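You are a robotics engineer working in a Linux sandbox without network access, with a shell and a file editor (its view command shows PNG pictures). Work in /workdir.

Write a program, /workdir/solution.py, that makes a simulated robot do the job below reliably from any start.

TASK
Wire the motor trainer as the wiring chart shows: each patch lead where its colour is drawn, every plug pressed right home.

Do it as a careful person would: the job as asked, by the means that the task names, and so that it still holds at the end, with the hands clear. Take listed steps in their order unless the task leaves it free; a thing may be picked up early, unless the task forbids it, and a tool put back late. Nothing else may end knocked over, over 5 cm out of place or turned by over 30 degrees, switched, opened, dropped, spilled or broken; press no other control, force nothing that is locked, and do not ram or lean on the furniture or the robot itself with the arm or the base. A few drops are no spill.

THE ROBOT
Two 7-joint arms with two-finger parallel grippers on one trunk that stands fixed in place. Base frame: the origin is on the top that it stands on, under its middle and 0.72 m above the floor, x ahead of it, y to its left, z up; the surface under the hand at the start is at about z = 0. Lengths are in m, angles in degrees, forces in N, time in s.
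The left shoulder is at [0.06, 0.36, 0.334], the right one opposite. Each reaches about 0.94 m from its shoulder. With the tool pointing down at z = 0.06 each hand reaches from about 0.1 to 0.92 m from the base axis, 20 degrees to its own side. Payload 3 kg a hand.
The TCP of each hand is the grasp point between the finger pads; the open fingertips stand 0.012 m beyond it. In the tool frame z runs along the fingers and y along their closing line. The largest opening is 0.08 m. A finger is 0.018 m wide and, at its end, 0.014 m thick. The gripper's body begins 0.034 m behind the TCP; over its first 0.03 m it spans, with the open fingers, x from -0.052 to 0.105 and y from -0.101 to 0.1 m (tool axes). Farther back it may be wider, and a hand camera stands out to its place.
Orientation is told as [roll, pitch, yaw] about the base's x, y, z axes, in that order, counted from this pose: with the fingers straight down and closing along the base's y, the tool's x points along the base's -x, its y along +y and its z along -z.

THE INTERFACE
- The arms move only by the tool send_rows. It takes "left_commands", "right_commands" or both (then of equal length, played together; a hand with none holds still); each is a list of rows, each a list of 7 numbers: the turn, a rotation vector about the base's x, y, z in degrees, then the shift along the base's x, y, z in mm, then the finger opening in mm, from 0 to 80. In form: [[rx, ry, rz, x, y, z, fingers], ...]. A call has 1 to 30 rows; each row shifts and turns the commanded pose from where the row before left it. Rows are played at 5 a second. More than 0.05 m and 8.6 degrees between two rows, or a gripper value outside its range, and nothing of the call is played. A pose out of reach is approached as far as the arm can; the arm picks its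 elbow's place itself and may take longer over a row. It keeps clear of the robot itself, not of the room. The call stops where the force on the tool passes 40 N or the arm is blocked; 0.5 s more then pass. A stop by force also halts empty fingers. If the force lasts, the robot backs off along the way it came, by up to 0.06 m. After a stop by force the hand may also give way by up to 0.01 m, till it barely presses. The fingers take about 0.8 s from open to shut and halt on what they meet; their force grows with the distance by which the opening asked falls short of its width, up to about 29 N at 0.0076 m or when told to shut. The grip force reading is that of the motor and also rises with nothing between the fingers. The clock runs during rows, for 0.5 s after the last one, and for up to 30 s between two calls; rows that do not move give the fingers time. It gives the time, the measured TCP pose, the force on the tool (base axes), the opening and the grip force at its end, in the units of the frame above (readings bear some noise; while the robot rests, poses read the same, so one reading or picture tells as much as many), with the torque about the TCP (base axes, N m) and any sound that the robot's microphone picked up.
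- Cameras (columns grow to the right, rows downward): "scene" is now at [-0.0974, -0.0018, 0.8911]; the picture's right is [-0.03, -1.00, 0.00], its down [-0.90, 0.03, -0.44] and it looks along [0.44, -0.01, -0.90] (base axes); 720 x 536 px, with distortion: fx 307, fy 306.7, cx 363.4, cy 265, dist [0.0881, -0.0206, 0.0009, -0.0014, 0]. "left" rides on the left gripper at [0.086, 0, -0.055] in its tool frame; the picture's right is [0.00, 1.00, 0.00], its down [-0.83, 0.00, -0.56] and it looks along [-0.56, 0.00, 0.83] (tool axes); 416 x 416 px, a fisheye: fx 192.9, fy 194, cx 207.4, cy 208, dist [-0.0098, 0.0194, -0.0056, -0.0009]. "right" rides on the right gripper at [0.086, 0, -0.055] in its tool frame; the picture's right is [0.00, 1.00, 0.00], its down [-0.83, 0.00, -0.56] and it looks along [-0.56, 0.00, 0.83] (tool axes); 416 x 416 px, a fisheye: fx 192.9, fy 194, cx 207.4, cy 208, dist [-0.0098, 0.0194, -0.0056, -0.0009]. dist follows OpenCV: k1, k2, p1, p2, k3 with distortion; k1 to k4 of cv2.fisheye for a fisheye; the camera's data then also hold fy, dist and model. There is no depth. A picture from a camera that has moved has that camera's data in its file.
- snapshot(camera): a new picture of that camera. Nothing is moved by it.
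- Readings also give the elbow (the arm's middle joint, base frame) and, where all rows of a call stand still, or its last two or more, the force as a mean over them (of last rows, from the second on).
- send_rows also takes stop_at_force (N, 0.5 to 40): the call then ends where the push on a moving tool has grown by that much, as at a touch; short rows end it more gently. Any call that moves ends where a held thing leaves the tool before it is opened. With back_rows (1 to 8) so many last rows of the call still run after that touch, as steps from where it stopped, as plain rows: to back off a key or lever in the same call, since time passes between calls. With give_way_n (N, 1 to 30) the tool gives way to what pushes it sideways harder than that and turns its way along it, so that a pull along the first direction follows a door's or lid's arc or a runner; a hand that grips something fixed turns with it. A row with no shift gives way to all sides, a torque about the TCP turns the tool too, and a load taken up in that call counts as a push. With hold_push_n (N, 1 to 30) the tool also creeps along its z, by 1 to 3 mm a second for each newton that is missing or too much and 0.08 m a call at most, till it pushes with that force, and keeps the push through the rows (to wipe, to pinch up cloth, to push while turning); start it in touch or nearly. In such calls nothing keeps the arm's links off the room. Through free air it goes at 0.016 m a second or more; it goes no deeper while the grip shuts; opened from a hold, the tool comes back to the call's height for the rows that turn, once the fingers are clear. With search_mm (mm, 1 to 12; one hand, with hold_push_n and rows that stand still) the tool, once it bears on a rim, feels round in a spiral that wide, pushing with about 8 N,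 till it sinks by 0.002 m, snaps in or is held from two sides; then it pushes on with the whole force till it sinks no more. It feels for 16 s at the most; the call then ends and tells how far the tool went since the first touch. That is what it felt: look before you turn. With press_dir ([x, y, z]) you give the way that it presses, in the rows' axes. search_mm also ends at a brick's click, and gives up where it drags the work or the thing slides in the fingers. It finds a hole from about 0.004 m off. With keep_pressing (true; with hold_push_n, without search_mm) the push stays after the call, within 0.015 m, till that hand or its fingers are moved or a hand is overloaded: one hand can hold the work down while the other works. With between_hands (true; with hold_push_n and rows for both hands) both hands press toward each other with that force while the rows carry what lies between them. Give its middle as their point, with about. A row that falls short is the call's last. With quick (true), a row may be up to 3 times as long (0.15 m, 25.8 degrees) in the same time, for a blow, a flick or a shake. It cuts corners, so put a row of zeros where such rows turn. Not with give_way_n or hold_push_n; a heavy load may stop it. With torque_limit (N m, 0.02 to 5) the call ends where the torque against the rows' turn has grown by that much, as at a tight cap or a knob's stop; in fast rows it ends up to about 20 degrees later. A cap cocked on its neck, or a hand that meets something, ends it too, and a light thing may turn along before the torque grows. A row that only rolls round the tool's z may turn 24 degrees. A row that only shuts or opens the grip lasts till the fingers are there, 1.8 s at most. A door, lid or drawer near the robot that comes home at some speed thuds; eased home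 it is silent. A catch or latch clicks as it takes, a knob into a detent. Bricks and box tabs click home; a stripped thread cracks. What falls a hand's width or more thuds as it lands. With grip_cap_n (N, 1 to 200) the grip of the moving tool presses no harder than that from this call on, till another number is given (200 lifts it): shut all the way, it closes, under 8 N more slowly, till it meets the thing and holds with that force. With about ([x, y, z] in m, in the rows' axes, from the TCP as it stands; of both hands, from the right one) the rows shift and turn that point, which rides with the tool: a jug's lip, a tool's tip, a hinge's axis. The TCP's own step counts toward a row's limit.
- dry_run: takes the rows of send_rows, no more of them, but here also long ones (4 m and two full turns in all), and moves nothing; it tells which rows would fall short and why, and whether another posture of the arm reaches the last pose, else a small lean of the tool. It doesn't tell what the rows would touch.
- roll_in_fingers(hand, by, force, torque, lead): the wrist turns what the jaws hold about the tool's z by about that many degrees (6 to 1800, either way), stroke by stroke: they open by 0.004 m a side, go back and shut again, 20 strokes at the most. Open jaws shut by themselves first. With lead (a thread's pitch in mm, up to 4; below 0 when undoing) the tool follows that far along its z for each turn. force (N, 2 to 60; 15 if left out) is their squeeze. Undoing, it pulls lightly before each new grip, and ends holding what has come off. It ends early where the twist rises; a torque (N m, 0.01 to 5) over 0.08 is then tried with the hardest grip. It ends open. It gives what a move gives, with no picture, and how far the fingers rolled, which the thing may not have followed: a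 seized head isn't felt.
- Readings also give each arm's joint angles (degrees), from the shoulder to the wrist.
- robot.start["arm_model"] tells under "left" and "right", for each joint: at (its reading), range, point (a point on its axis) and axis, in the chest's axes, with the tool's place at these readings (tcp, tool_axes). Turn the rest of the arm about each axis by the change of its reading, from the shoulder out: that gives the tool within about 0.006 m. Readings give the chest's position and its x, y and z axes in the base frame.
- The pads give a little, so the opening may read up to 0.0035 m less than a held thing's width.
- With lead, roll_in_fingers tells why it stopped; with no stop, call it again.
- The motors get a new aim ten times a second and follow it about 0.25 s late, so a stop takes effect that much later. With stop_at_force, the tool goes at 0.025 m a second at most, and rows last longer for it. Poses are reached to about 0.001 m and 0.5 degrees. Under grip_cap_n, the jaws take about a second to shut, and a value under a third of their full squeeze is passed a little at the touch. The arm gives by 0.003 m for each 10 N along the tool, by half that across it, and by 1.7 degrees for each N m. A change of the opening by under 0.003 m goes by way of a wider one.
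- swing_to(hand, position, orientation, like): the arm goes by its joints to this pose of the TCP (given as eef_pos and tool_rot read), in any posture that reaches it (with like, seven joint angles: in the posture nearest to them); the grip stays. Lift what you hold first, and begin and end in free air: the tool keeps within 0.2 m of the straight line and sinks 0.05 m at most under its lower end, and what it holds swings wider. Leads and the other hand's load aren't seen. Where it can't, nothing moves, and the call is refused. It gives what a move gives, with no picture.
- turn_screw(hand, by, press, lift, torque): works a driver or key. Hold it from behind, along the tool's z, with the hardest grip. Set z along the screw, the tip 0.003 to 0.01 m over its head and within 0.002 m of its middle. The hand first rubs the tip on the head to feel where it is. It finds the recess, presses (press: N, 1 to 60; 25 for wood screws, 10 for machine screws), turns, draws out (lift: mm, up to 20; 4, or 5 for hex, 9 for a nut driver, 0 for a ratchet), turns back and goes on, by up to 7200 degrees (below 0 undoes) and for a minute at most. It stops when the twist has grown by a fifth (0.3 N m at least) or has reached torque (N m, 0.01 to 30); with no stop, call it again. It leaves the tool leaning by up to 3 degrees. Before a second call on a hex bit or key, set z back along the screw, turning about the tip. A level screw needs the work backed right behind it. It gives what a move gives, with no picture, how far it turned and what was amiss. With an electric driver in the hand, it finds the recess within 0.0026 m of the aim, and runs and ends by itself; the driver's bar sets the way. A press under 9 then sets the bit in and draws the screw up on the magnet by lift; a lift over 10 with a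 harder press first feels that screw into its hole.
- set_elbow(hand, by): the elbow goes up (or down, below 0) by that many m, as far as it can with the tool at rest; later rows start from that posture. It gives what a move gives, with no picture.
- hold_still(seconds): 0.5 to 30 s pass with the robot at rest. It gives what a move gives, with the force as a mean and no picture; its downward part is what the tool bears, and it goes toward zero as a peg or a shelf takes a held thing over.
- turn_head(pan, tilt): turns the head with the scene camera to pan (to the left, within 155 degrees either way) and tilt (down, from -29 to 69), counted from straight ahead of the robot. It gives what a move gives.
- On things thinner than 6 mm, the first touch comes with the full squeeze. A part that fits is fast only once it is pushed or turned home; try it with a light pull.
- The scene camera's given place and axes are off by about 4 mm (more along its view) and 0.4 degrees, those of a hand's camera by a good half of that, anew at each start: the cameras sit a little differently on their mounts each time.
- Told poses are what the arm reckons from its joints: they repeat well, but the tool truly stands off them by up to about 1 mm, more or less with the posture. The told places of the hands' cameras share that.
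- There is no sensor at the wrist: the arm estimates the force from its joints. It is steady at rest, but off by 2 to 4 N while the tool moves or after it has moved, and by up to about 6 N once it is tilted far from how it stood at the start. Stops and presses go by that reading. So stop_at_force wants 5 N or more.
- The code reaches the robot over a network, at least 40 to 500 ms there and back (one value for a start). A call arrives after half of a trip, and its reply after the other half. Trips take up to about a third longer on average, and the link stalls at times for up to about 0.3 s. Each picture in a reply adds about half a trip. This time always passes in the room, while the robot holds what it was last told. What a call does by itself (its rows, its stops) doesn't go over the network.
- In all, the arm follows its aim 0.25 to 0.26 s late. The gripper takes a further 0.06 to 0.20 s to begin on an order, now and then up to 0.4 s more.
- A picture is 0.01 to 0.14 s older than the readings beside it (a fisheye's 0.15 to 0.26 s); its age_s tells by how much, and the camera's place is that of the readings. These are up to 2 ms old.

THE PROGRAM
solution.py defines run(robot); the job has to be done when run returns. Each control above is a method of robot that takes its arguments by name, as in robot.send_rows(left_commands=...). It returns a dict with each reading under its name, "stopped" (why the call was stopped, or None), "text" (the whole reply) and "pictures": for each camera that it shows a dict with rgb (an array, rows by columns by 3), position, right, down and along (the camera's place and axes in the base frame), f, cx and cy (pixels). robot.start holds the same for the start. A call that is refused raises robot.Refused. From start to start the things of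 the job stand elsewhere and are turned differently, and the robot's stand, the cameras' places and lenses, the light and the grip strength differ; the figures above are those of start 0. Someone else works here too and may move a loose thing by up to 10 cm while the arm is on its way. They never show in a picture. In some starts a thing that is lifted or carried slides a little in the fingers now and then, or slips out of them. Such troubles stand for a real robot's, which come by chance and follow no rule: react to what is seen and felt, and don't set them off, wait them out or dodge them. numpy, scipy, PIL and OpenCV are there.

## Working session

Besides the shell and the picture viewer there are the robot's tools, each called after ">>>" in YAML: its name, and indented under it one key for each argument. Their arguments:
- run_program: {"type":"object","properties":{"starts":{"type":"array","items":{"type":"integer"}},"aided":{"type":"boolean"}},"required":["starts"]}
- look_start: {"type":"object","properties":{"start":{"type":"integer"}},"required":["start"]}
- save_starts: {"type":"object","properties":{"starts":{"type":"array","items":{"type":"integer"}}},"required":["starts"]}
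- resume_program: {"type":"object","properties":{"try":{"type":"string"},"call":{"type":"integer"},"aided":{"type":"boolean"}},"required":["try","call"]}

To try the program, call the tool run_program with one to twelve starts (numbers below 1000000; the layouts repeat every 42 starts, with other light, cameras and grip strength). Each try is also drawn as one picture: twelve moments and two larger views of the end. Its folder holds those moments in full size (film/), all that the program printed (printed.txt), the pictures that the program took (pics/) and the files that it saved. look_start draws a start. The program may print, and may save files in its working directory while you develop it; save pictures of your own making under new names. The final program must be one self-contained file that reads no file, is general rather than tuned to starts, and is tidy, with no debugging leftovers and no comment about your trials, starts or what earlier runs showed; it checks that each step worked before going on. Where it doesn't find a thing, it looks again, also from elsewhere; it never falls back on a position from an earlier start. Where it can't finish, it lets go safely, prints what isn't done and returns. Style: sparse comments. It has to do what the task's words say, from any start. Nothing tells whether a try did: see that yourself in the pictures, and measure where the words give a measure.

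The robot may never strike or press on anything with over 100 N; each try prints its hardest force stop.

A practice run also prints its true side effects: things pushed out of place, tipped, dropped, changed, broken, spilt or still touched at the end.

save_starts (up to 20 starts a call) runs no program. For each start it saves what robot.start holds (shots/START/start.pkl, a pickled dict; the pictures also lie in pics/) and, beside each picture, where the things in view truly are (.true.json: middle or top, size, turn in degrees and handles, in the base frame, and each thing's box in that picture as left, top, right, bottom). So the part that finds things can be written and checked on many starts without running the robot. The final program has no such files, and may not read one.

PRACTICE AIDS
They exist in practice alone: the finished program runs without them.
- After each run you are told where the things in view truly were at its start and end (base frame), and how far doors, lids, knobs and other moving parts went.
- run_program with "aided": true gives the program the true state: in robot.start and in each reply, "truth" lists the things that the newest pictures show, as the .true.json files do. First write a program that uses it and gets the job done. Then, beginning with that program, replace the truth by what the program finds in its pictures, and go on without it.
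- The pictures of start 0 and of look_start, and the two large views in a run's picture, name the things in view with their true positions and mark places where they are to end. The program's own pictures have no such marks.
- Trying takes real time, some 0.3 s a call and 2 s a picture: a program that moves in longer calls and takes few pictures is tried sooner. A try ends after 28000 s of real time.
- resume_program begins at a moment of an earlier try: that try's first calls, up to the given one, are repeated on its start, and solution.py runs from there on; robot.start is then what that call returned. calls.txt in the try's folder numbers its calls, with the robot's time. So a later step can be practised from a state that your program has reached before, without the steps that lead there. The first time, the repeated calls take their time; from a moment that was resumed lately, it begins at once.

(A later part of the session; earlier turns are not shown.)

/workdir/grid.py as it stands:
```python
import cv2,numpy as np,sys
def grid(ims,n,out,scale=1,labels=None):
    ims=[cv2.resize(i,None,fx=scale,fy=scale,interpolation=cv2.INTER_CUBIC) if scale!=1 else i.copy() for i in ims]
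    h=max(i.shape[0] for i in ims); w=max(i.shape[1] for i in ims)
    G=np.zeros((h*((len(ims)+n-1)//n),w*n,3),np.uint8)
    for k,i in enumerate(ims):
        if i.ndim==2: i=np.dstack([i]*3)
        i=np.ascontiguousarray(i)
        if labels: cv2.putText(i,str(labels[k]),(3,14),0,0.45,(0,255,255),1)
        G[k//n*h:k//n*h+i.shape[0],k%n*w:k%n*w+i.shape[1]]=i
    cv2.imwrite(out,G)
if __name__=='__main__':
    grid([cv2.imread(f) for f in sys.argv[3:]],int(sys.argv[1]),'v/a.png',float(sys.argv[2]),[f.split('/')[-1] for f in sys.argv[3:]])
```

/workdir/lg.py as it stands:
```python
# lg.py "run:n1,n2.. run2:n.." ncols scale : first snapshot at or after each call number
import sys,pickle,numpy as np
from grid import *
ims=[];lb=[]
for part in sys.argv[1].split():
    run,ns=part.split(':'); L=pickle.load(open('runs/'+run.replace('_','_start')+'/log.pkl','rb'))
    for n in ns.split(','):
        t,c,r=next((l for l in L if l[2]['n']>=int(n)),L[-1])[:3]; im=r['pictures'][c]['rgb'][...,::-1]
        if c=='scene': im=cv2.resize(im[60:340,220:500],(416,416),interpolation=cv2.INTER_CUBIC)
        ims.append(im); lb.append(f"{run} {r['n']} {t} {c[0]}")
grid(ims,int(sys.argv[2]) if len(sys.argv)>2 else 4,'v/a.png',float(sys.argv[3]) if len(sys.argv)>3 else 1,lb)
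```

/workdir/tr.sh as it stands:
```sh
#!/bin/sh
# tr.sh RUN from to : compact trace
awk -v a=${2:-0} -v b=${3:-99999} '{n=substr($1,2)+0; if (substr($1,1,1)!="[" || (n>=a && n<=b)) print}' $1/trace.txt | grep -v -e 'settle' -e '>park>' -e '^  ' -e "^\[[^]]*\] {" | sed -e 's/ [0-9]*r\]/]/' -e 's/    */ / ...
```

```bash
cd /workdir && python3 lg.py "025_14:681,692,705,725" 4 1.0
```

```text
(no output)
```

View /workdir/v/a.png

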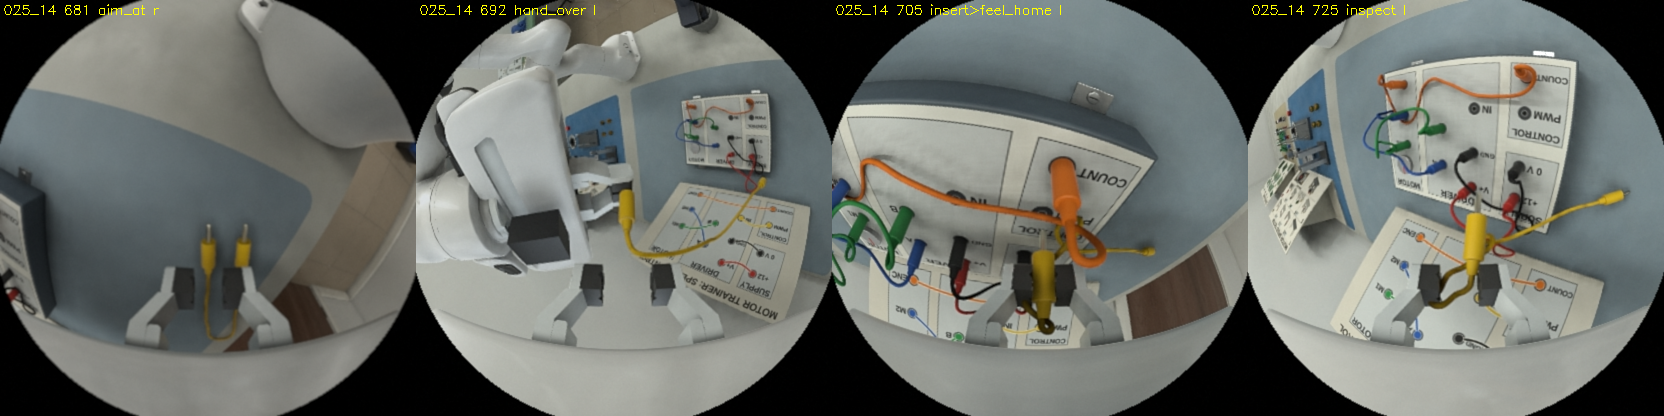

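```bash
cd /workdir && for s in 2 3 5 18; do grep -B7 "TROUBLE the held plug does not" runs/025_start$s/trace.txt | grep "snap \|TROUBLE" | cut -c1-70 | sed "s/^/$s /"; done; ./tr.sh runs/025_start18 380 425 150
```

```text
2 [294 464s 608r] snap 51 left insert>feel_home
2 [296 468s 616r] TROUBLE the held plug does not reach the trainer
2 [848 1409s 1903r] snap 123 left insert>feel_home
2 [850 1414s 1910r] TROUBLE the held plug does not reach the trainer
2 [968 1633s 2253r] snap 137 left insert>feel_home
2 [970 1637s 2259r] TROUBLE the held plug does not reach the trainer
2 [1164 1956s 2691r] snap 160 left insert>feel_home
2 [1166 1961s 2697r] TROUBLE the held plug does not reach the trainer
3 [510 910s 1284r] snap 66 left insert>feel_home
3 [512 915s 1293r] TROUBLE the held plug does not reach the trainer
3 [912 1667s 2238r] snap 112 right plug_anew>insert>feel_home
3 [914 1672s 2243r] TROUBLE the held plug does not reach the trainer
3 [1187 2214s 2927r] snap 141 right plug_anew>insert>feel_home
3 [1189 2219s 2933r] TROUBLE the held plug does not reach the trainer
3 [2453 4684s 5332r] snap 301 right plug_anew>insert>feel_home
3 [2455 4689s 5339r] TROUBLE the held plug does not reach the trainer
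3 [2625 5013s 5728r] snap 320 right plug_anew>insert>feel_home
3 [2627 5018s 5734r] TROUBLE the held plug does not reach the trainer
3 [2788 5332s 6093r] snap 337 right plug_anew>insert>feel_home
3 [2790 5337s 6099r] TROUBLE the held plug does not reach the trainer
5 [427 714s 1040r] snap 56 right insert>feel_home
5 [429 718s 1051r] TROUBLE the held plug does not reach the trainer
18 [230 400s 545r] snap 33 right insert>feel_home
18 [232 405s 555r] TROUBLE the held plug does not reach the trainer
18 [406 686s 928r] snap 54 left insert>feel_home
18 [408 691s 936r] TROUBLE the held plug does not reach the trainer
[381 645s] snap 51 right locate>survey
[381 645s] yellow [(([0.2295, 0.0465, 0.0078]), ([-0.832 , -0.5512,  0.062 ]), 0.57)] set()
[381 645s] cost 0.6555516654225271 IN
[382 647s] aim_at>go_above>grip r [0.254, 0.0727, 0.1711] [-2, 10, 22] F [1.1, 1.9, 1.5] gap 0.0217 
[383 648s] aim_at>go_above>swing><genexpr> r [0.2233, 0.0423, 0.0731] [0, 4, 33] F [0.7, 1.7, 2.8] gap 0.0217 
[385 649s] snap 52 right aim_at
[386 650s] pick>line r [0.2202, 0.0389, 0.0363] [0, 3, 35] F [0.4, 0.5, 1.0] gap 0.0217 
[387 652s] pick>line r [0.2191, 0.038, 0.0145] [0, 3, 34] F [0.9, 1.0, 1.6] gap 0.0217 
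[388 653s] pick>grip r [0.2191, 0.038, 0.0146] [0, 3, 35] F [0.9, 1.1, 1.7] gap 0.002 
[389 654s] pick>line r [0.2205, 0.0394, 0.0541] [0, 3, 35] F [-0.1, 1.2, 1.4] gap 0.002 
[390 656s] pick>rise>line r [0.2206, 0.0394, 0.11] [0, 3, 34] F [0.8, 1.3, -0.1] gap 0.002 
[391 660s] hand_over>swing><genexpr> r [0.4116, 0.1139, 0.1466] [17, -42, 71] F [2.6, 1.2, 0.0] gap 0.002 
[392 662s] hand_over>grip l [0.2079, 0.8946, 0.4126] [-2, 4, 61] F [-1.4, 0.9, 1.8] gap 0.0257 
[393 665s] hand_over>swing><genexpr> l [0.4159, 0.2931, 0.2704] [-46, -1, 6] F [-0.5, -0.5, 2.6] gap 0.0257 
[394 666s] hand_over>swing><genexpr> l [0.4181, 0.184, 0.207] [-45, 2, 3] F [-0.5, 0.4, 1.5] gap 0.0257 
[396 667s] snap 53 left hand_over
[396 667s] in hand [0.0005 0.0028 0.0554] 0.4830201809161464
[396 667s] roll -90
[397 668s] hand_over>line l [0.4182, 0.1631, 0.1877] [-42, 1, 3] F [-0.9, 0.9, 1.5] gap 0.0257 
[398 670s] hand_over>line l [0.4187, 0.142, 0.1633] [-42, 1, 3] F [-1.2, 0.2, 1.4] gap 0.0257 
[399 672s] hand_over>grip l [0.4184, 0.1414, 0.1634] [-42, 2, 3] F [-3.1, -2.6, 2.1] gap 0.0125 
[400 673s] hand_over>grip r [0.4115, 0.1144, 0.1462] [17, -42, 71] F [2.1, -0.3, 2.8] gap 0.0217 
[401 674s] hand_over>line r [0.415, 0.0715, 0.1887] [17, -42, 71] F [2.8, 1.0, 3.1] gap 0.0217 
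[404 685s] insert>go_over>swing><genexpr> l [0.33, 0.0421, 0.1358] [0, -15, 120] F [-2.3, 1.8, 1.4] gap 0.0115 heard: thud 
[405 686s] insert>feel_home>line l [0.3301, 0.0418, 0.0849] [0, -15, 120] F [-3.2, 1.9, 0.9] gap 0.0115 
[406 686s] snap 54 left insert>feel_home
[407 687s] insert>feel_home>line l [0.3171, 0.0375, 0.0846] [0, -15, 120] F [-1.8, 0.2, 1.3] gap 0.0115 
[408 691s] insert>feel_home>line l [0.317, 0.0365, 0.0628] [0, -15, 120] F [-2.4, 1.7, 0.6] gap 0.0115 
[408 691s] TROUBLE the held plug does not reach the trainer
[409 699s] recover>put_down>swing><genexpr> l [0.2007, 0.015, 0.1199] [0, 30, 64] F [7.8, 4.4, 0.9] gap 0.0115 
[410 700s] recover>put_down>line l [0.2001, 0.0146, 0.0461] [0, 30, 64] F [6.6, 3.6, 3.3] gap 0.0115 
[411 701s] recover>put_down>line l [0.2014, 0.0155, 0.0323] [0, 30, 64] F [8.0, 4.6, 3.7] gap 0.0115 
[412 704s] recover>put_down>let_go>grip l [0.2057, 0.0189, 0.035] [0, 29, 65] F [3.7, 1.1, 1.9] gap 0.02 
[413 705s] recover>put_down>let_go>line l [0.2008, 0.0151, 0.0564] [0, 30, 64] F [5.7, 3.0, 0.8] gap 0.0198 
[414 706s] recover>put_down>let_go>rise>line l [0.2028, 0.0165, 0.1373] [0, 30, 64] F [13.4, 5.9, -5.1] gap 0.019 
[416 707s] snap 55 left recover>put_down>let_go
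[417 709s] recover>withdraw>line l [0.2138, 0.0237, 0.1761] [-2, 29, 62] F [13.2, 7.0, -10.6] gap 0.0165 the force on the tool passed its limit at 43 
[417 709s] TROUBLE the left arm did not get where it was sent
[418 710s] recover>withdraw>rise>line l [0.2182, 0.0265, 0.2087] [-3, 29, 62] F [-0.9, -0.7, 0.7] gap 0.0168 heard: pop the force on the tool passed i
[418 710s] TROUBLE the left arm did not get where it was sent
[422 719s] inspect>swing><genexpr> l [0.3135, 0.6838, 0.445] [-7, -1, 39] F [-0.6, 1.8, 0.5] gap 0.0168 
[423 722s] inspect>swing><genexpr> l [0.3752, 0.0707, 0.1867] [-16, -1, -42] F [-0.8, 0.2, 1.1] gap 0.0168 
[425 723s] snap 56 left inspect
```

```bash
cd /workdir && python3 lg.py "025_18:220,230,396,406,416 025_2:284,294,848,968,1164 025_3:500,510,912 025_5:417,427" 5 0.9
```

```text
(no output)
```

View /workdir/v/a.png

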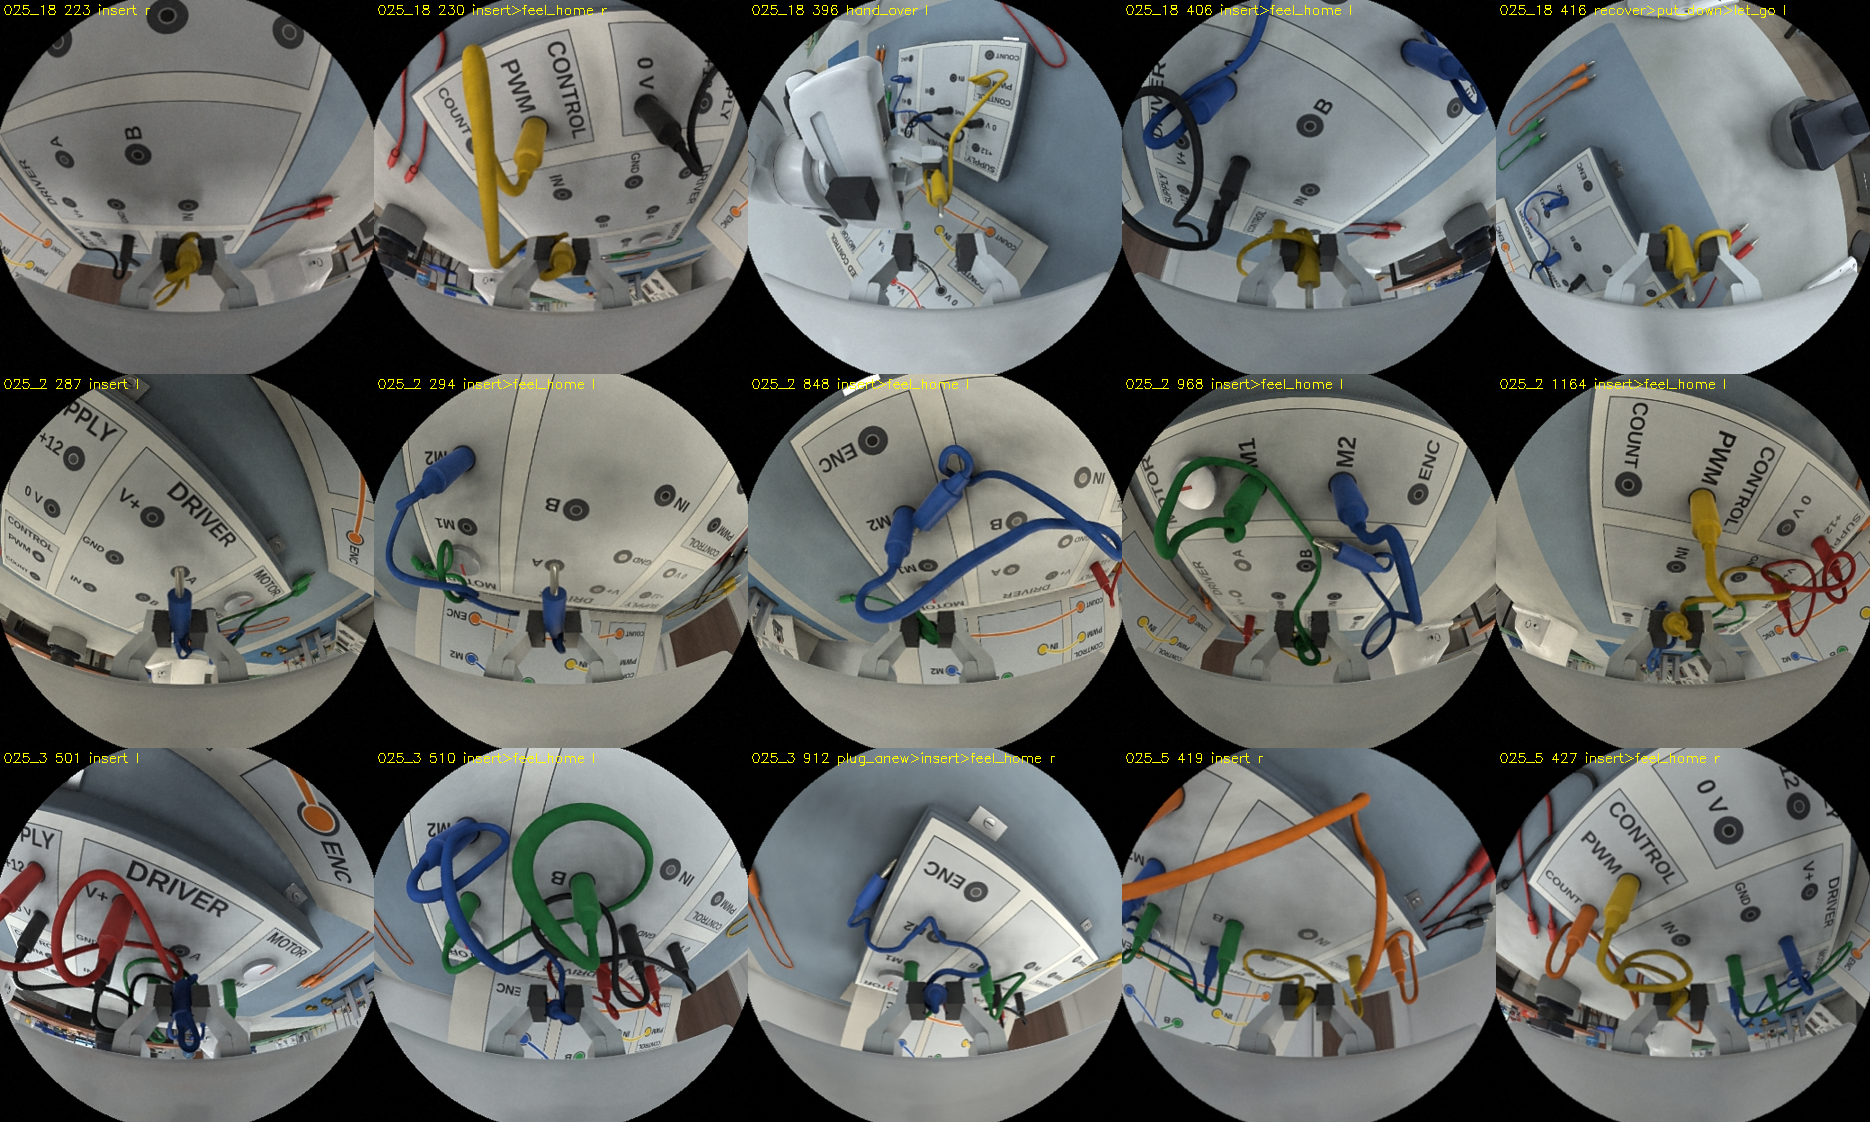

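```bash
cd /workdir && ./tr.sh runs/025_start18 196 232 130 | cut -d' ' -f1,3-; echo; ./tr.sh runs/025_start5 392 429 130 | cut -d' ' -f1,3-; python3 lg.py "025_18:196,203,215 025_5:392,400,410 025_2:262,270,280 025_3:470,480,490" 6 0.75
```

```text
[196 hand_over>line r [0.4362, 0.159, 0.1602] [44, 11, -27] F [2.3, -1.1, 1.5] gap 0.026 
[197 hand_over>grip r [0.4357, 0.1581, 0.1601] [44, 11, -27] F [-0.6, -0.5, 1.7] gap 0.0125 
[198 hand_over>grip l [0.4384, 0.1881, 0.1445] [-34, -49, -79] F [-3.2, -1.2, 1.8] gap 0.0215 
[199 hand_over>line l [0.4639, 0.232, 0.1766] [-34, -49, -79] F [-2.4, -0.8, 1.3] gap 0.0215 
[201 insert>go_over>swing><genexpr> r [0.3295, 0.042, 0.1358] [0, -15, 90] F [1.3, 0.2, 1.7] gap 0.0125 
[202 insert>feel_home>line r [0.329, 0.0425, 0.0847] [0, -15, 90] F [1.2, 0.4, 0.9] gap 0.0125 
[203 snap 30 right insert>feel_home
[204 insert>feel_home>line r [0.3148, 0.0425, 0.0844] [0, -15, 90] F [0.7, 1.9, 2.0] gap 0.0125 
[205 insert>feel_home>line r [0.3153, 0.0425, 0.0711] [0, -15, 90] F [1.1, 0.3, 1.8] gap 0.0125 the force on the tool change
[206 insert>feel_home>line r [0.3146, 0.0425, 0.0789] [0, -15, 90] F [0.3, -0.1, 1.2] gap 0.0125 
[207 insert>feel_home>line r [0.3424, 0.0471, 0.0849] [0, -15, 90] F [1.4, -0.3, -0.1] gap 0.0125 
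[208 insert>feel_home>line r [0.3421, 0.0476, 0.0711] [0, -15, 90] F [1.5, 1.1, 3.0] gap 0.0125 the force on the tool change
[209 insert>feel_home>line r [0.342, 0.0475, 0.0789] [0, -15, 90] F [0.8, 0.9, 2.1] gap 0.0125 
[209 felt [-0.0009 -0.0009]
[210 insert>press>line r [0.3296, 0.0426, 0.0772] [0, -15, 90] F [1.8, 0.6, 0.6] gap 0.0125 
[211 insert>press>line r [0.3288, 0.0431, 0.0711] [0, -15, 90] F [0.1, -1.2, 3.8] gap 0.0125 the force on the tool changed b
[211 short [-0.0002  0.0004  0.016 ] False
[212 insert>press r [0.3269, 0.0415, 0.0623] [0, -15, 90] F [1.1, 1.0, 0.7] gap 0.0118 it sank and bears again, or is held f
[212 short [-0.0021 -0.0012  0.0072] False
[213 insert>press>line r [0.3274, 0.0404, 0.0589] [0, -15, 90] F [1.7, -0.7, -0.8] gap 0.0115 the force on the tool changed 
[213 short [-0.0016 -0.0023  0.0038] False
[214 insert>press>pull>line r [0.3273, 0.04, 0.0749] [0, -15, 90] F [0.5, 1.0, 0.6] gap 0.0115 
[215 insert>sweep>through r [0.3128, 0.0361, 0.0725] [0, -15, 90] F [1.5, 1.1, 3.5] gap 0.0115 
[216 insert>sweep>through r [0.329, 0.0429, 0.0756] [0, -15, 90] F [0.8, -0.4, 1.8] gap 0.0115 
[217 snap 31 right insert
[218 insert>press>line r [0.3291, 0.0428, 0.0774] [0, -15, 90] F [2.2, 0.0, 1.8] gap 0.0115 
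[219 insert>press>line r [0.3308, 0.0433, 0.0525] [0, -15, 90] F [1.9, 0.8, 5.3] gap 0.0112 the force on the tool changed by
[219 short [ 0.0018  0.0006 -0.0026] False
[220 insert>press>pull>line r [0.3312, 0.0428, 0.074] [0, -15, 90] F [1.7, 0.4, -0.4] gap 0.0112 
[221 insert>sweep>through r [0.3588, 0.0371, 0.0714] [0, -15, 90] F [2.1, 0.8, 1.9] gap 0.0112 
[222 insert>sweep>through r [0.3293, 0.0425, 0.0745] [0, -15, 90] F [0.1, 0.5, 0.1] gap 0.0112 
[223 snap 32 right insert
[224 insert>press>line r [0.3292, 0.0424, 0.0765] [0, -15, 90] F [0.1, 1.7, 0.5] gap 0.0112 
[225 insert>press>line r [0.3305, 0.0429, 0.0521] [0, -15, 90] F [4.4, 2.5, 3.7] gap 0.011 the force on the tool changed by 
[225 short [ 0.0015  0.0002 -0.003 ] False
[226 insert>press>pull>line r [0.3302, 0.0423, 0.0746] [0, -15, 90] F [2.4, 1.3, 2.1] gap 0.011 
[227 insert>rise>line r [0.3301, 0.0419, 0.1498] [0, -15, 90] F [2.4, 1.2, -0.8] gap 0.011 
[228 insert>go_over>swing><genexpr> r [0.3298, 0.0417, 0.1358] [0, -15, -105] F [0.5, 1.5, 1.6] gap 0.011 
[229 insert>feel_home>line r [0.3287, 0.0426, 0.0847] [0, -15, -105] F [1.5, 0.9, 2.6] gap 0.011 
[230 snap 33 right insert>feel_home
[231 insert>feel_home>line r [0.3147, 0.0425, 0.0846] [0, -15, -105] F [0.0, 2.3, 0.7] gap 0.011 
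[232 insert>feel_home>line r [0.3148, 0.0431, 0.0629] [0, -15, -105] F [0.8, 1.2, 2.1] gap 0.011 
[232 TROUBLE the held plug does not reach the trainer

[392 hand_over>grip r [0.4112, 0.1849, 0.176] [56, -30, 22] F [1.8, -1.4, -1.1] gap 0.0121 
[393 hand_over>grip l [0.4026, 0.2131, 0.1644] [-13, -28, -74] F [0.8, -2.5, 0.2] gap 0.0226 
[394 hand_over>line l [0.408, 0.2432, 0.2158] [-13, -28, -74] F [-0.9, -1.9, 0.0] gap 0.0226 
[397 insert>go_over>swing><genexpr> r [0.33, 0.0418, 0.1361] [0, -15, 45] F [0.1, 0.3, 0.4] gap 0.0102 
[398 insert>feel_home>line r [0.3297, 0.0413, 0.0849] [0, -15, 45] F [0.0, 0.2, 1.3] gap 0.0102 
[399 snap 53 right insert>feel_home
[400 insert>feel_home>line r [0.316, 0.0418, 0.0851] [0, -15, 45] F [0.0, 0.2, 1.5] gap 0.0102 
[401 insert>feel_home>line r [0.316, 0.0417, 0.0849] [0, -15, 45] F [0.3, 0.7, 1.5] gap 0.0102 the force on the tool changed
[402 insert>feel_home>line r [0.3161, 0.0417, 0.0931] [0, -15, 45] F [0.7, 0.2, 0.8] gap 0.0102 
[403 insert>feel_home>line r [0.3277, 0.0283, 0.0854] [0, -15, 45] F [-0.7, 1.2, 1.6] gap 0.0102 
[404 insert>feel_home>line r [0.3277, 0.0285, 0.0853] [0, -15, 45] F [-0.4, 0.4, 2.3] gap 0.0102 the force on the tool chang
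[405 insert>feel_home>line r [0.3273, 0.0276, 0.0922] [0, -15, 45] F [0.1, -0.6, 0.2] gap 0.0102 
[405 felt [0.0129 0.0133]
[406 insert>press>line r [0.3296, 0.042, 0.0904] [0, -15, 45] F [0.1, -0.2, 0.7] gap 0.0102 
[407 insert>press>line r [0.3303, 0.0425, 0.085] [0, -15, 45] F [-0.7, 0.5, 3.6] gap 0.0102 the force on the tool changed by
[407 short [0.0007 0.0008 0.0161] False
[408 insert>press r [0.3323, 0.0472, 0.0828] [0, -15, 44] F [-5.1, -0.3, 9.6] gap 0.0102 
[408 short [0.0027 0.0055 0.0139] False
[409 insert>press>pull>line r [0.3346, 0.0463, 0.0865] [0, -15, 44] F [-1.0, 0.8, 1.0] gap 0.0102 
[410 insert>sweep>through r [0.315, 0.0343, 0.0834] [0, -15, 44] F [-1.3, 0.3, 1.7] gap 0.0102 
[411 insert>sweep>through r [0.3316, 0.041, 0.0866] [0, -15, 44] F [-0.5, 0.8, 0.2] gap 0.0102 
[412 snap 54 right insert
[413 insert>press>line r [0.3318, 0.0408, 0.0886] [0, -15, 44] F [-0.3, 0.8, 0.1] gap 0.0102 
[414 insert>press>line r [0.3319, 0.0407, 0.0834] [0, -15, 44] F [-0.5, -0.5, 1.5] gap 0.0102 the force on the tool changed 
[414 short [ 0.0023 -0.001 0.0145] False
[415 insert>press r [0.3179, 0.0342, 0.0534] [0, -23, 43] F [-0.6, 1.7, 11.5] gap 0.0105 
[415 short [-0.0117 -0.0075 -0.0155] False
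[416 insert>press>pull>line r [0.3183, 0.0333, 0.0851] [0, -23, 43] F [-0.8, 0.1, 1.6] gap 0.0105 
[417 insert>sweep>through r [0.3578, 0.031, 0.0818] [0, -23, 43] F [-1.0, 0.1, 2.0] gap 0.0105 
[418 insert>sweep>through r [0.3297, 0.0413, 0.0847] [0, -23, 43] F [0.9, -0.7, 0.1] gap 0.0105 
[419 snap 55 right insert
[420 insert>press>line r [0.3297, 0.0414, 0.0869] [0, -23, 43] F [-0.3, 0.0, 0.8] gap 0.0105 
[421 insert>press>line r [0.3292, 0.0413, 0.0549] [0, -23, 43] F [-0.4, 1.2, 2.2] gap 0.0105 
[421 short [-0.0004 -0.0004 -0.014 ] False
[422 insert>press>pull>line r [0.3288, 0.041, 0.0853] [0, -23, 43] F [0.2, -0.7, 1.1] gap 0.0105 
[423 insert>rise>line r [0.3288, 0.0407, 0.1468] [0, -23, 43] F [-0.7, 0.1, 0.9] gap 0.0105 
[423 REFUSED swing_to insert>go_over>swing><genexpr> it found no way there; nothing moved {'hand': 'right', 'position': [0.3
[424 insert>go_over>swing><genexpr> r [0.379, 0.0409, 0.1463] [-10, 11, 132] F [0.0, 0.5, 0.9] gap 0.0105 
[425 insert>go_over>swing><genexpr> r [0.3298, 0.0413, 0.1356] [0, -15, -120] F [0.3, 1.2, 0.4] gap 0.0105 
[426 insert>feel_home>line r [0.3298, 0.0419, 0.0848] [0, -15, -120] F [0.1, 0.3, -0.1] gap 0.0105 
[427 snap 56 right insert>feel_home
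[428 insert>feel_home>line r [0.316, 0.0468, 0.0849] [0, -15, -120] F [1.8, -0.6, -0.9] gap 0.0105 
[429 insert>feel_home>line r [0.3167, 0.047, 0.0627] [0, -15, -120] F [0.5, -0.8, 1.0] gap 0.0105 
[429 TROUBLE the held plug does not reach the trainer
```

View /workdir/v/a.png

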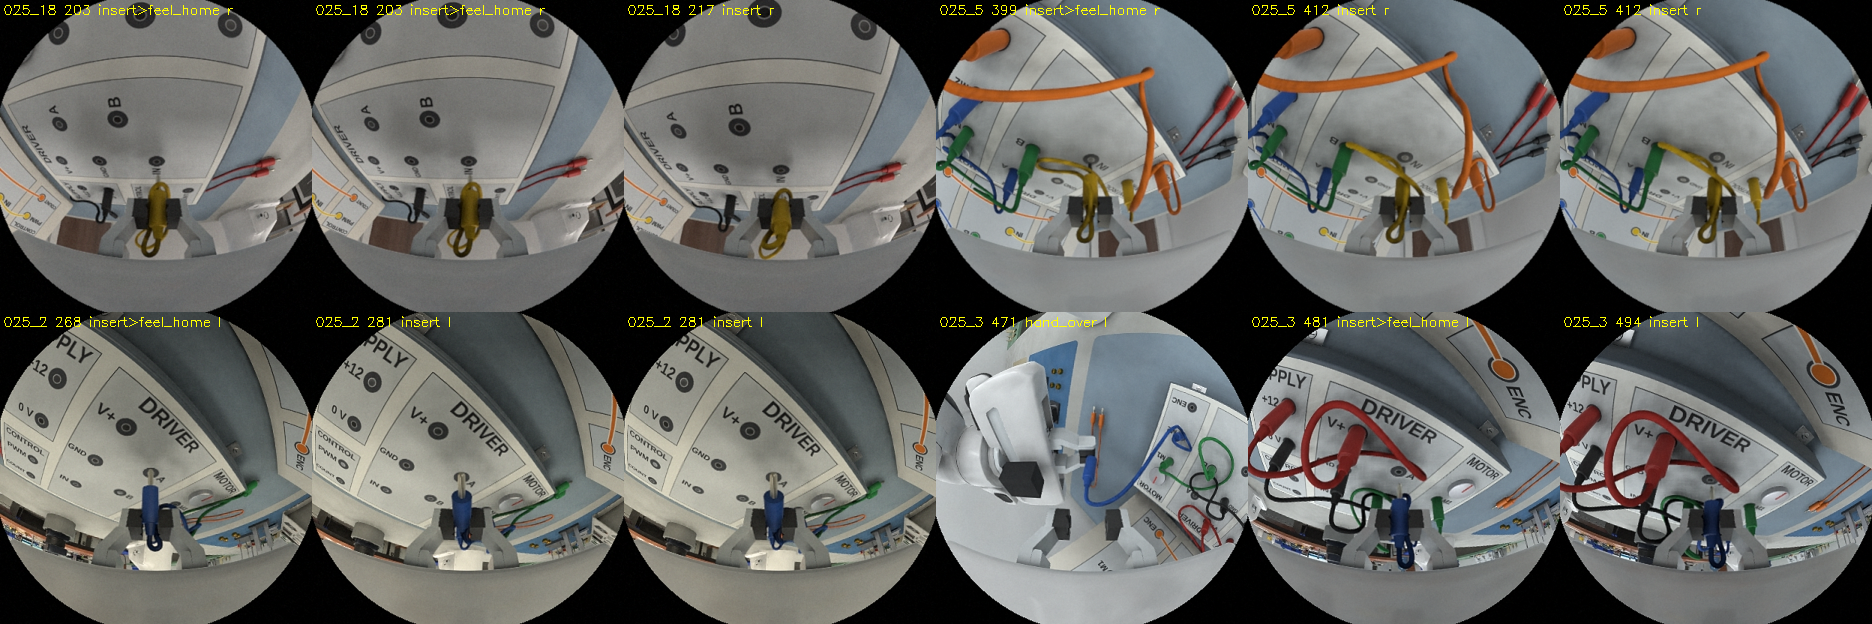

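```bash
cd /workdir && ./tr.sh runs/025_start2 262 281 130 | cut -d' ' -f1,3- | grep -v "feel_home>line"; echo; ./tr.sh runs/025_start2 676 700 130 | cut -d' ' -f1,3-; echo; ./tr.sh runs/025_start27 812 846 130 | cut -d' ' -f1,3-; python3 lg.py "025_2:672,680,688,702 025_27:700,716,808,818,828" 5 0.9
```

```text
[262 hand_over>grip r [0.422, -0.1621, 0.1489] [14, -40, 137] F [-3.7, -0.9, 1.0] gap 0.0225 
[263 hand_over>line r [0.4593, -0.1758, 0.1937] [14, -40, 137] F [-3.7, 0.5, -0.6] gap 0.0225 
[266 insert>go_over>swing><genexpr> l [0.4034, -0.002, 0.1358] [0, -15, -135] F [1.8, -0.3, 0.2] gap 0.0106 
[268 snap 48 left insert>feel_home
[274 felt [0.0078 0.008 ]
[275 insert>press>line l [0.4039, -0.0014, 0.0863] [0, -15, -135] F [0.7, -0.1, 0.2] gap 0.0106 
[276 insert>press>line l [0.4042, -0.002, 0.0798] [0, -15, -135] F [-0.8, -0.4, 1.6] gap 0.0106 the force on the tool change
[276 short [ 0.0001 -0.0007  0.016 ] False
[277 insert>press l [0.3967, -0.0119, 0.052] [2, -11, -135] F [-0.4, 0.8, 2.6] gap 0.0106 it sank and bears again, or is hel
[277 short [-0.0074 -0.0106 -0.0118] False
[278 insert>press>pull>line l [0.397, -0.0115, 0.083] [2, -11, -135] F [0.8, 0.0, 0.2] gap 0.0106 
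[279 insert>sweep>through l [0.3858, -0.0011, 0.0802] [2, -11, -135] F [1.6, 1.5, 0.5] gap 0.0106 
[280 insert>sweep>through l [0.4043, -0.0013, 0.0832] [2, -11, -134] F [1.1, 0.0, 0.8] gap 0.0106 
[281 snap 49 left insert

[677 snap 103 left aim_at
[678 pick>line l [0.3325, -0.1736, 0.0354] [0, -1, -120] F [1.0, 1.2, 1.7] gap 0.0218 
[679 pick>line l [0.3318, -0.1739, 0.0132] [0, -1, -120] F [-0.2, 1.3, 1.1] gap 0.0218 
[680 pick>grip l [0.3318, -0.1739, 0.0132] [0, -1, -120] F [-0.2, 1.3, 1.1] gap 0.0027 
[681 pick>line l [0.3325, -0.173, 0.0528] [0, -1, -120] F [0.8, 0.7, -0.5] gap 0.0027 
[682 pick>rise>line l [0.3324, -0.173, 0.11] [0, -1, -120] F [0.8, 1.5, 0.5] gap 0.0027 
[683 hand_over>swing><genexpr> l [0.4053, -0.0314, 0.193] [-27, -32, -60] F [0.5, 0.5, 0.3] gap 0.0027 
[684 hand_over>grip r [0.2077, -0.8944, 0.4126] [2, 4, -61] F [-0.2, -0.4, 0.5] gap 0.0258 
[685 hand_over>swing><genexpr> r [0.4221, -0.2589, 0.3183] [47, 8, -3] F [0.6, -1.5, 1.4] gap 0.0258 
[686 hand_over>swing><genexpr> r [0.4281, -0.108, 0.241] [52, 14, 2] F [-3.1, -0.2, 1.2] gap 0.0258 
[688 snap 104 right hand_over
[688 in hand [ 0.0038 -0.0015 -0.0394] 0.6566397502035775
[688 roll 90
[689 hand_over>line r [0.4224, -0.0831, 0.2208] [53, 15, 2] F [-0.9, -2.4, 1.2] gap 0.0258 
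[690 hand_over>line r [0.4163, -0.0581, 0.203] [53, 15, 2] F [-1.5, -4.1, 3.0] gap 0.0258 
[691 hand_over>grip r [0.4163, -0.0584, 0.2032] [53, 14, 2] F [-1.7, -3.7, 1.6] gap 0.0112 
[692 hand_over>grip l [0.4053, -0.0315, 0.1928] [-27, -31, -60] F [0.7, 0.3, 1.5] gap 0.0216 
[693 hand_over>line l [0.4149, 0.0065, 0.2383] [-27, -31, -60] F [-0.5, 0.0, -0.1] gap 0.0216 
[694 TROUBLE the left arm did not get where it was sent
[695 recover>withdraw>line l [0.4164, 0.0434, 0.2699] [-26, -29, -57] F [-4.5, -8.1, -8.4] gap 0.0224 the force on the tool
[695 TROUBLE the left arm did not get where it was sent
[696 TROUBLE the left arm did not get where it was sent
[697 recover>withdraw>rise>line l [0.4021, 0.0447, 0.2855] [-26, -28, -57] F [-4.5, -9.3, -14.8] gap 0.0224 the force on th
[697 TROUBLE the left arm did not get where it was sent
[698 TROUBLE the left arm did not get where it was sent
[699 recover>withdraw>line l [0.3991, 0.0569, 0.3302] [-26, -26, -55] F [0.7, 1.5, -2.0] gap 0.0252 heard: pop, thud the fo
[699 TROUBLE the left arm did not get where it was sent
[700 recover>withdraw l [0.2074, 0.895, 0.4125] [-2, 4, 61] F [0.7, 0.6, -0.4] gap 0.0207 heard: thud 

[812 hand_over>swing><genexpr> l [0.36, 0.1169, 0.3635] [-34, -4, 7] F [2.0, 2.8, -3.4] gap 0.0021 
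[813 hand_over>swing><genexpr> l [0.3712, 0.0191, 0.4243] [-10, -29, -60] F [4.4, 0.8, -2.7] gap 0.0021 
[814 hand_over>grip r [0.2075, -0.8946, 0.4128] [3, 4, -61] F [0.4, -2.8, -1.0] gap 0.026 
[815 hand_over>swing><genexpr> r [0.3946, -0.19, 0.504] [45, -3, 7] F [1.8, -4.6, -1.5] gap 0.026 
[816 hand_over>swing><genexpr> r [0.3963, -0.0504, 0.4798] [48, -2, 14] F [-0.3, -6.0, 0.3] gap 0.026 
[818 snap 107 right hand_over
[818 in hand [ 0.0053 -0.004  -0.0518] 0.6177435812771961
[818 roll 50
[819 hand_over>line r [0.3988, -0.0518, 0.4679] [54, -32, 38] F [1.8, -5.0, 0.1] gap 0.026 
[820 hand_over>line r [0.3921, -0.0292, 0.454] [54, -32, 38] F [2.2, -5.8, -0.6] gap 0.026 
[821 hand_over>line r [0.3842, -0.0021, 0.4381] [54, -32, 38] F [2.1, -5.9, -1.1] gap 0.026 
[822 hand_over>grip r [0.3843, -0.0024, 0.4381] [54, -32, 38] F [2.9, -5.8, -2.4] gap 0.0122 
[823 hand_over>grip l [0.3749, 0.0216, 0.4235] [-10, -29, -59] F [13.6, 6.1, -4.3] gap 0.0204 
[824 hand_over>line l [0.3707, 0.032, 0.4369] [-9, -27, -59] F [8.3, 2.4, -5.3] gap 0.0223 the force on the tool passed its
[824 TROUBLE the left arm did not get where it was sent
[825 recover>withdraw>line l [0.3663, 0.0431, 0.4508] [-9, -26, -60] F [6.5, -0.9, -5.9] gap 0.025 the force on the tool pa
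[825 TROUBLE the left arm did not get where it was sent
[826 TROUBLE the left arm did not get where it was sent
[829 recover>put_down>swing><genexpr> r [0.3147, 0.3197, 0.472] [0, 30, -95] F [1.0, -3.9, -0.6] gap 0.0015 
[830 recover>put_down>line r [0.3144, 0.3202, 0.0464] [0, 30, -95] F [1.4, -4.3, 0.1] gap 0.0016 
[831 recover>put_down>line r [0.3144, 0.3201, 0.0312] [0, 30, -95] F [1.5, -2.9, 1.1] gap 0.0016 
[832 recover>put_down>let_go>grip r [0.3144, 0.3201, 0.0312] [0, 30, -95] F [1.8, -2.7, 0.9] gap 0.0196 
[833 recover>put_down>let_go>line r [0.3147, 0.3199, 0.0553] [0, 30, -96] F [0.1, -2.4, -1.3] gap 0.0196 
[834 recover>put_down>let_go>rise>line r [0.3145, 0.3192, 0.1393] [0, 30, -96] F [0.8, -4.0, -2.2] gap 0.0196 
[836 snap 108 right recover>put_down>let_go
[837 recover>withdraw>line r [0.3121, 0.2954, 0.1825] [0, 30, -95] F [0.2, -3.4, -1.1] gap 0.0196 
[838 recover>withdraw>rise>line r [0.3128, 0.2944, 0.2607] [0, 30, -95] F [0.3, -3.0, -1.6] gap 0.0196 
[840 TROUBLE the right arm did not get where it was sent
[841 TROUBLE the right arm did not get where it was sent
[842 TROUBLE the right arm did not get where it was sent
[843 recover>withdraw>line r [0.6126, -0.2221, 0.4757] [-14, 1, 89] F [-2.0, -3.3, 0.3] gap 0.0196 
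[844 recover>withdraw r [0.6128, -0.2272, 0.4768] [-14, 1, 88] F [-5.4, -3.9, -0.1] gap 0.0196 stopped (right hand): the fo
[844 TROUBLE the right arm did not get where it was sent
[844 ===== red
[845 locate>survey>swing><genexpr> r [0.6141, -0.2089, 0.4717] [-16, 0, 85] F [-3.0, -2.9, -0.7] gap 0.0196 stopped (right 
[845 TROUBLE the right arm did not get where it was sent
[846 locate>survey>swing><genexpr> r [0.6141, -0.1776, 0.4608] [-16, -2, 80] F [-1.3, -2.2, 0.5] gap 0.0196 stopped (right 
[846 TROUBLE the right arm did not get where it was sent
```

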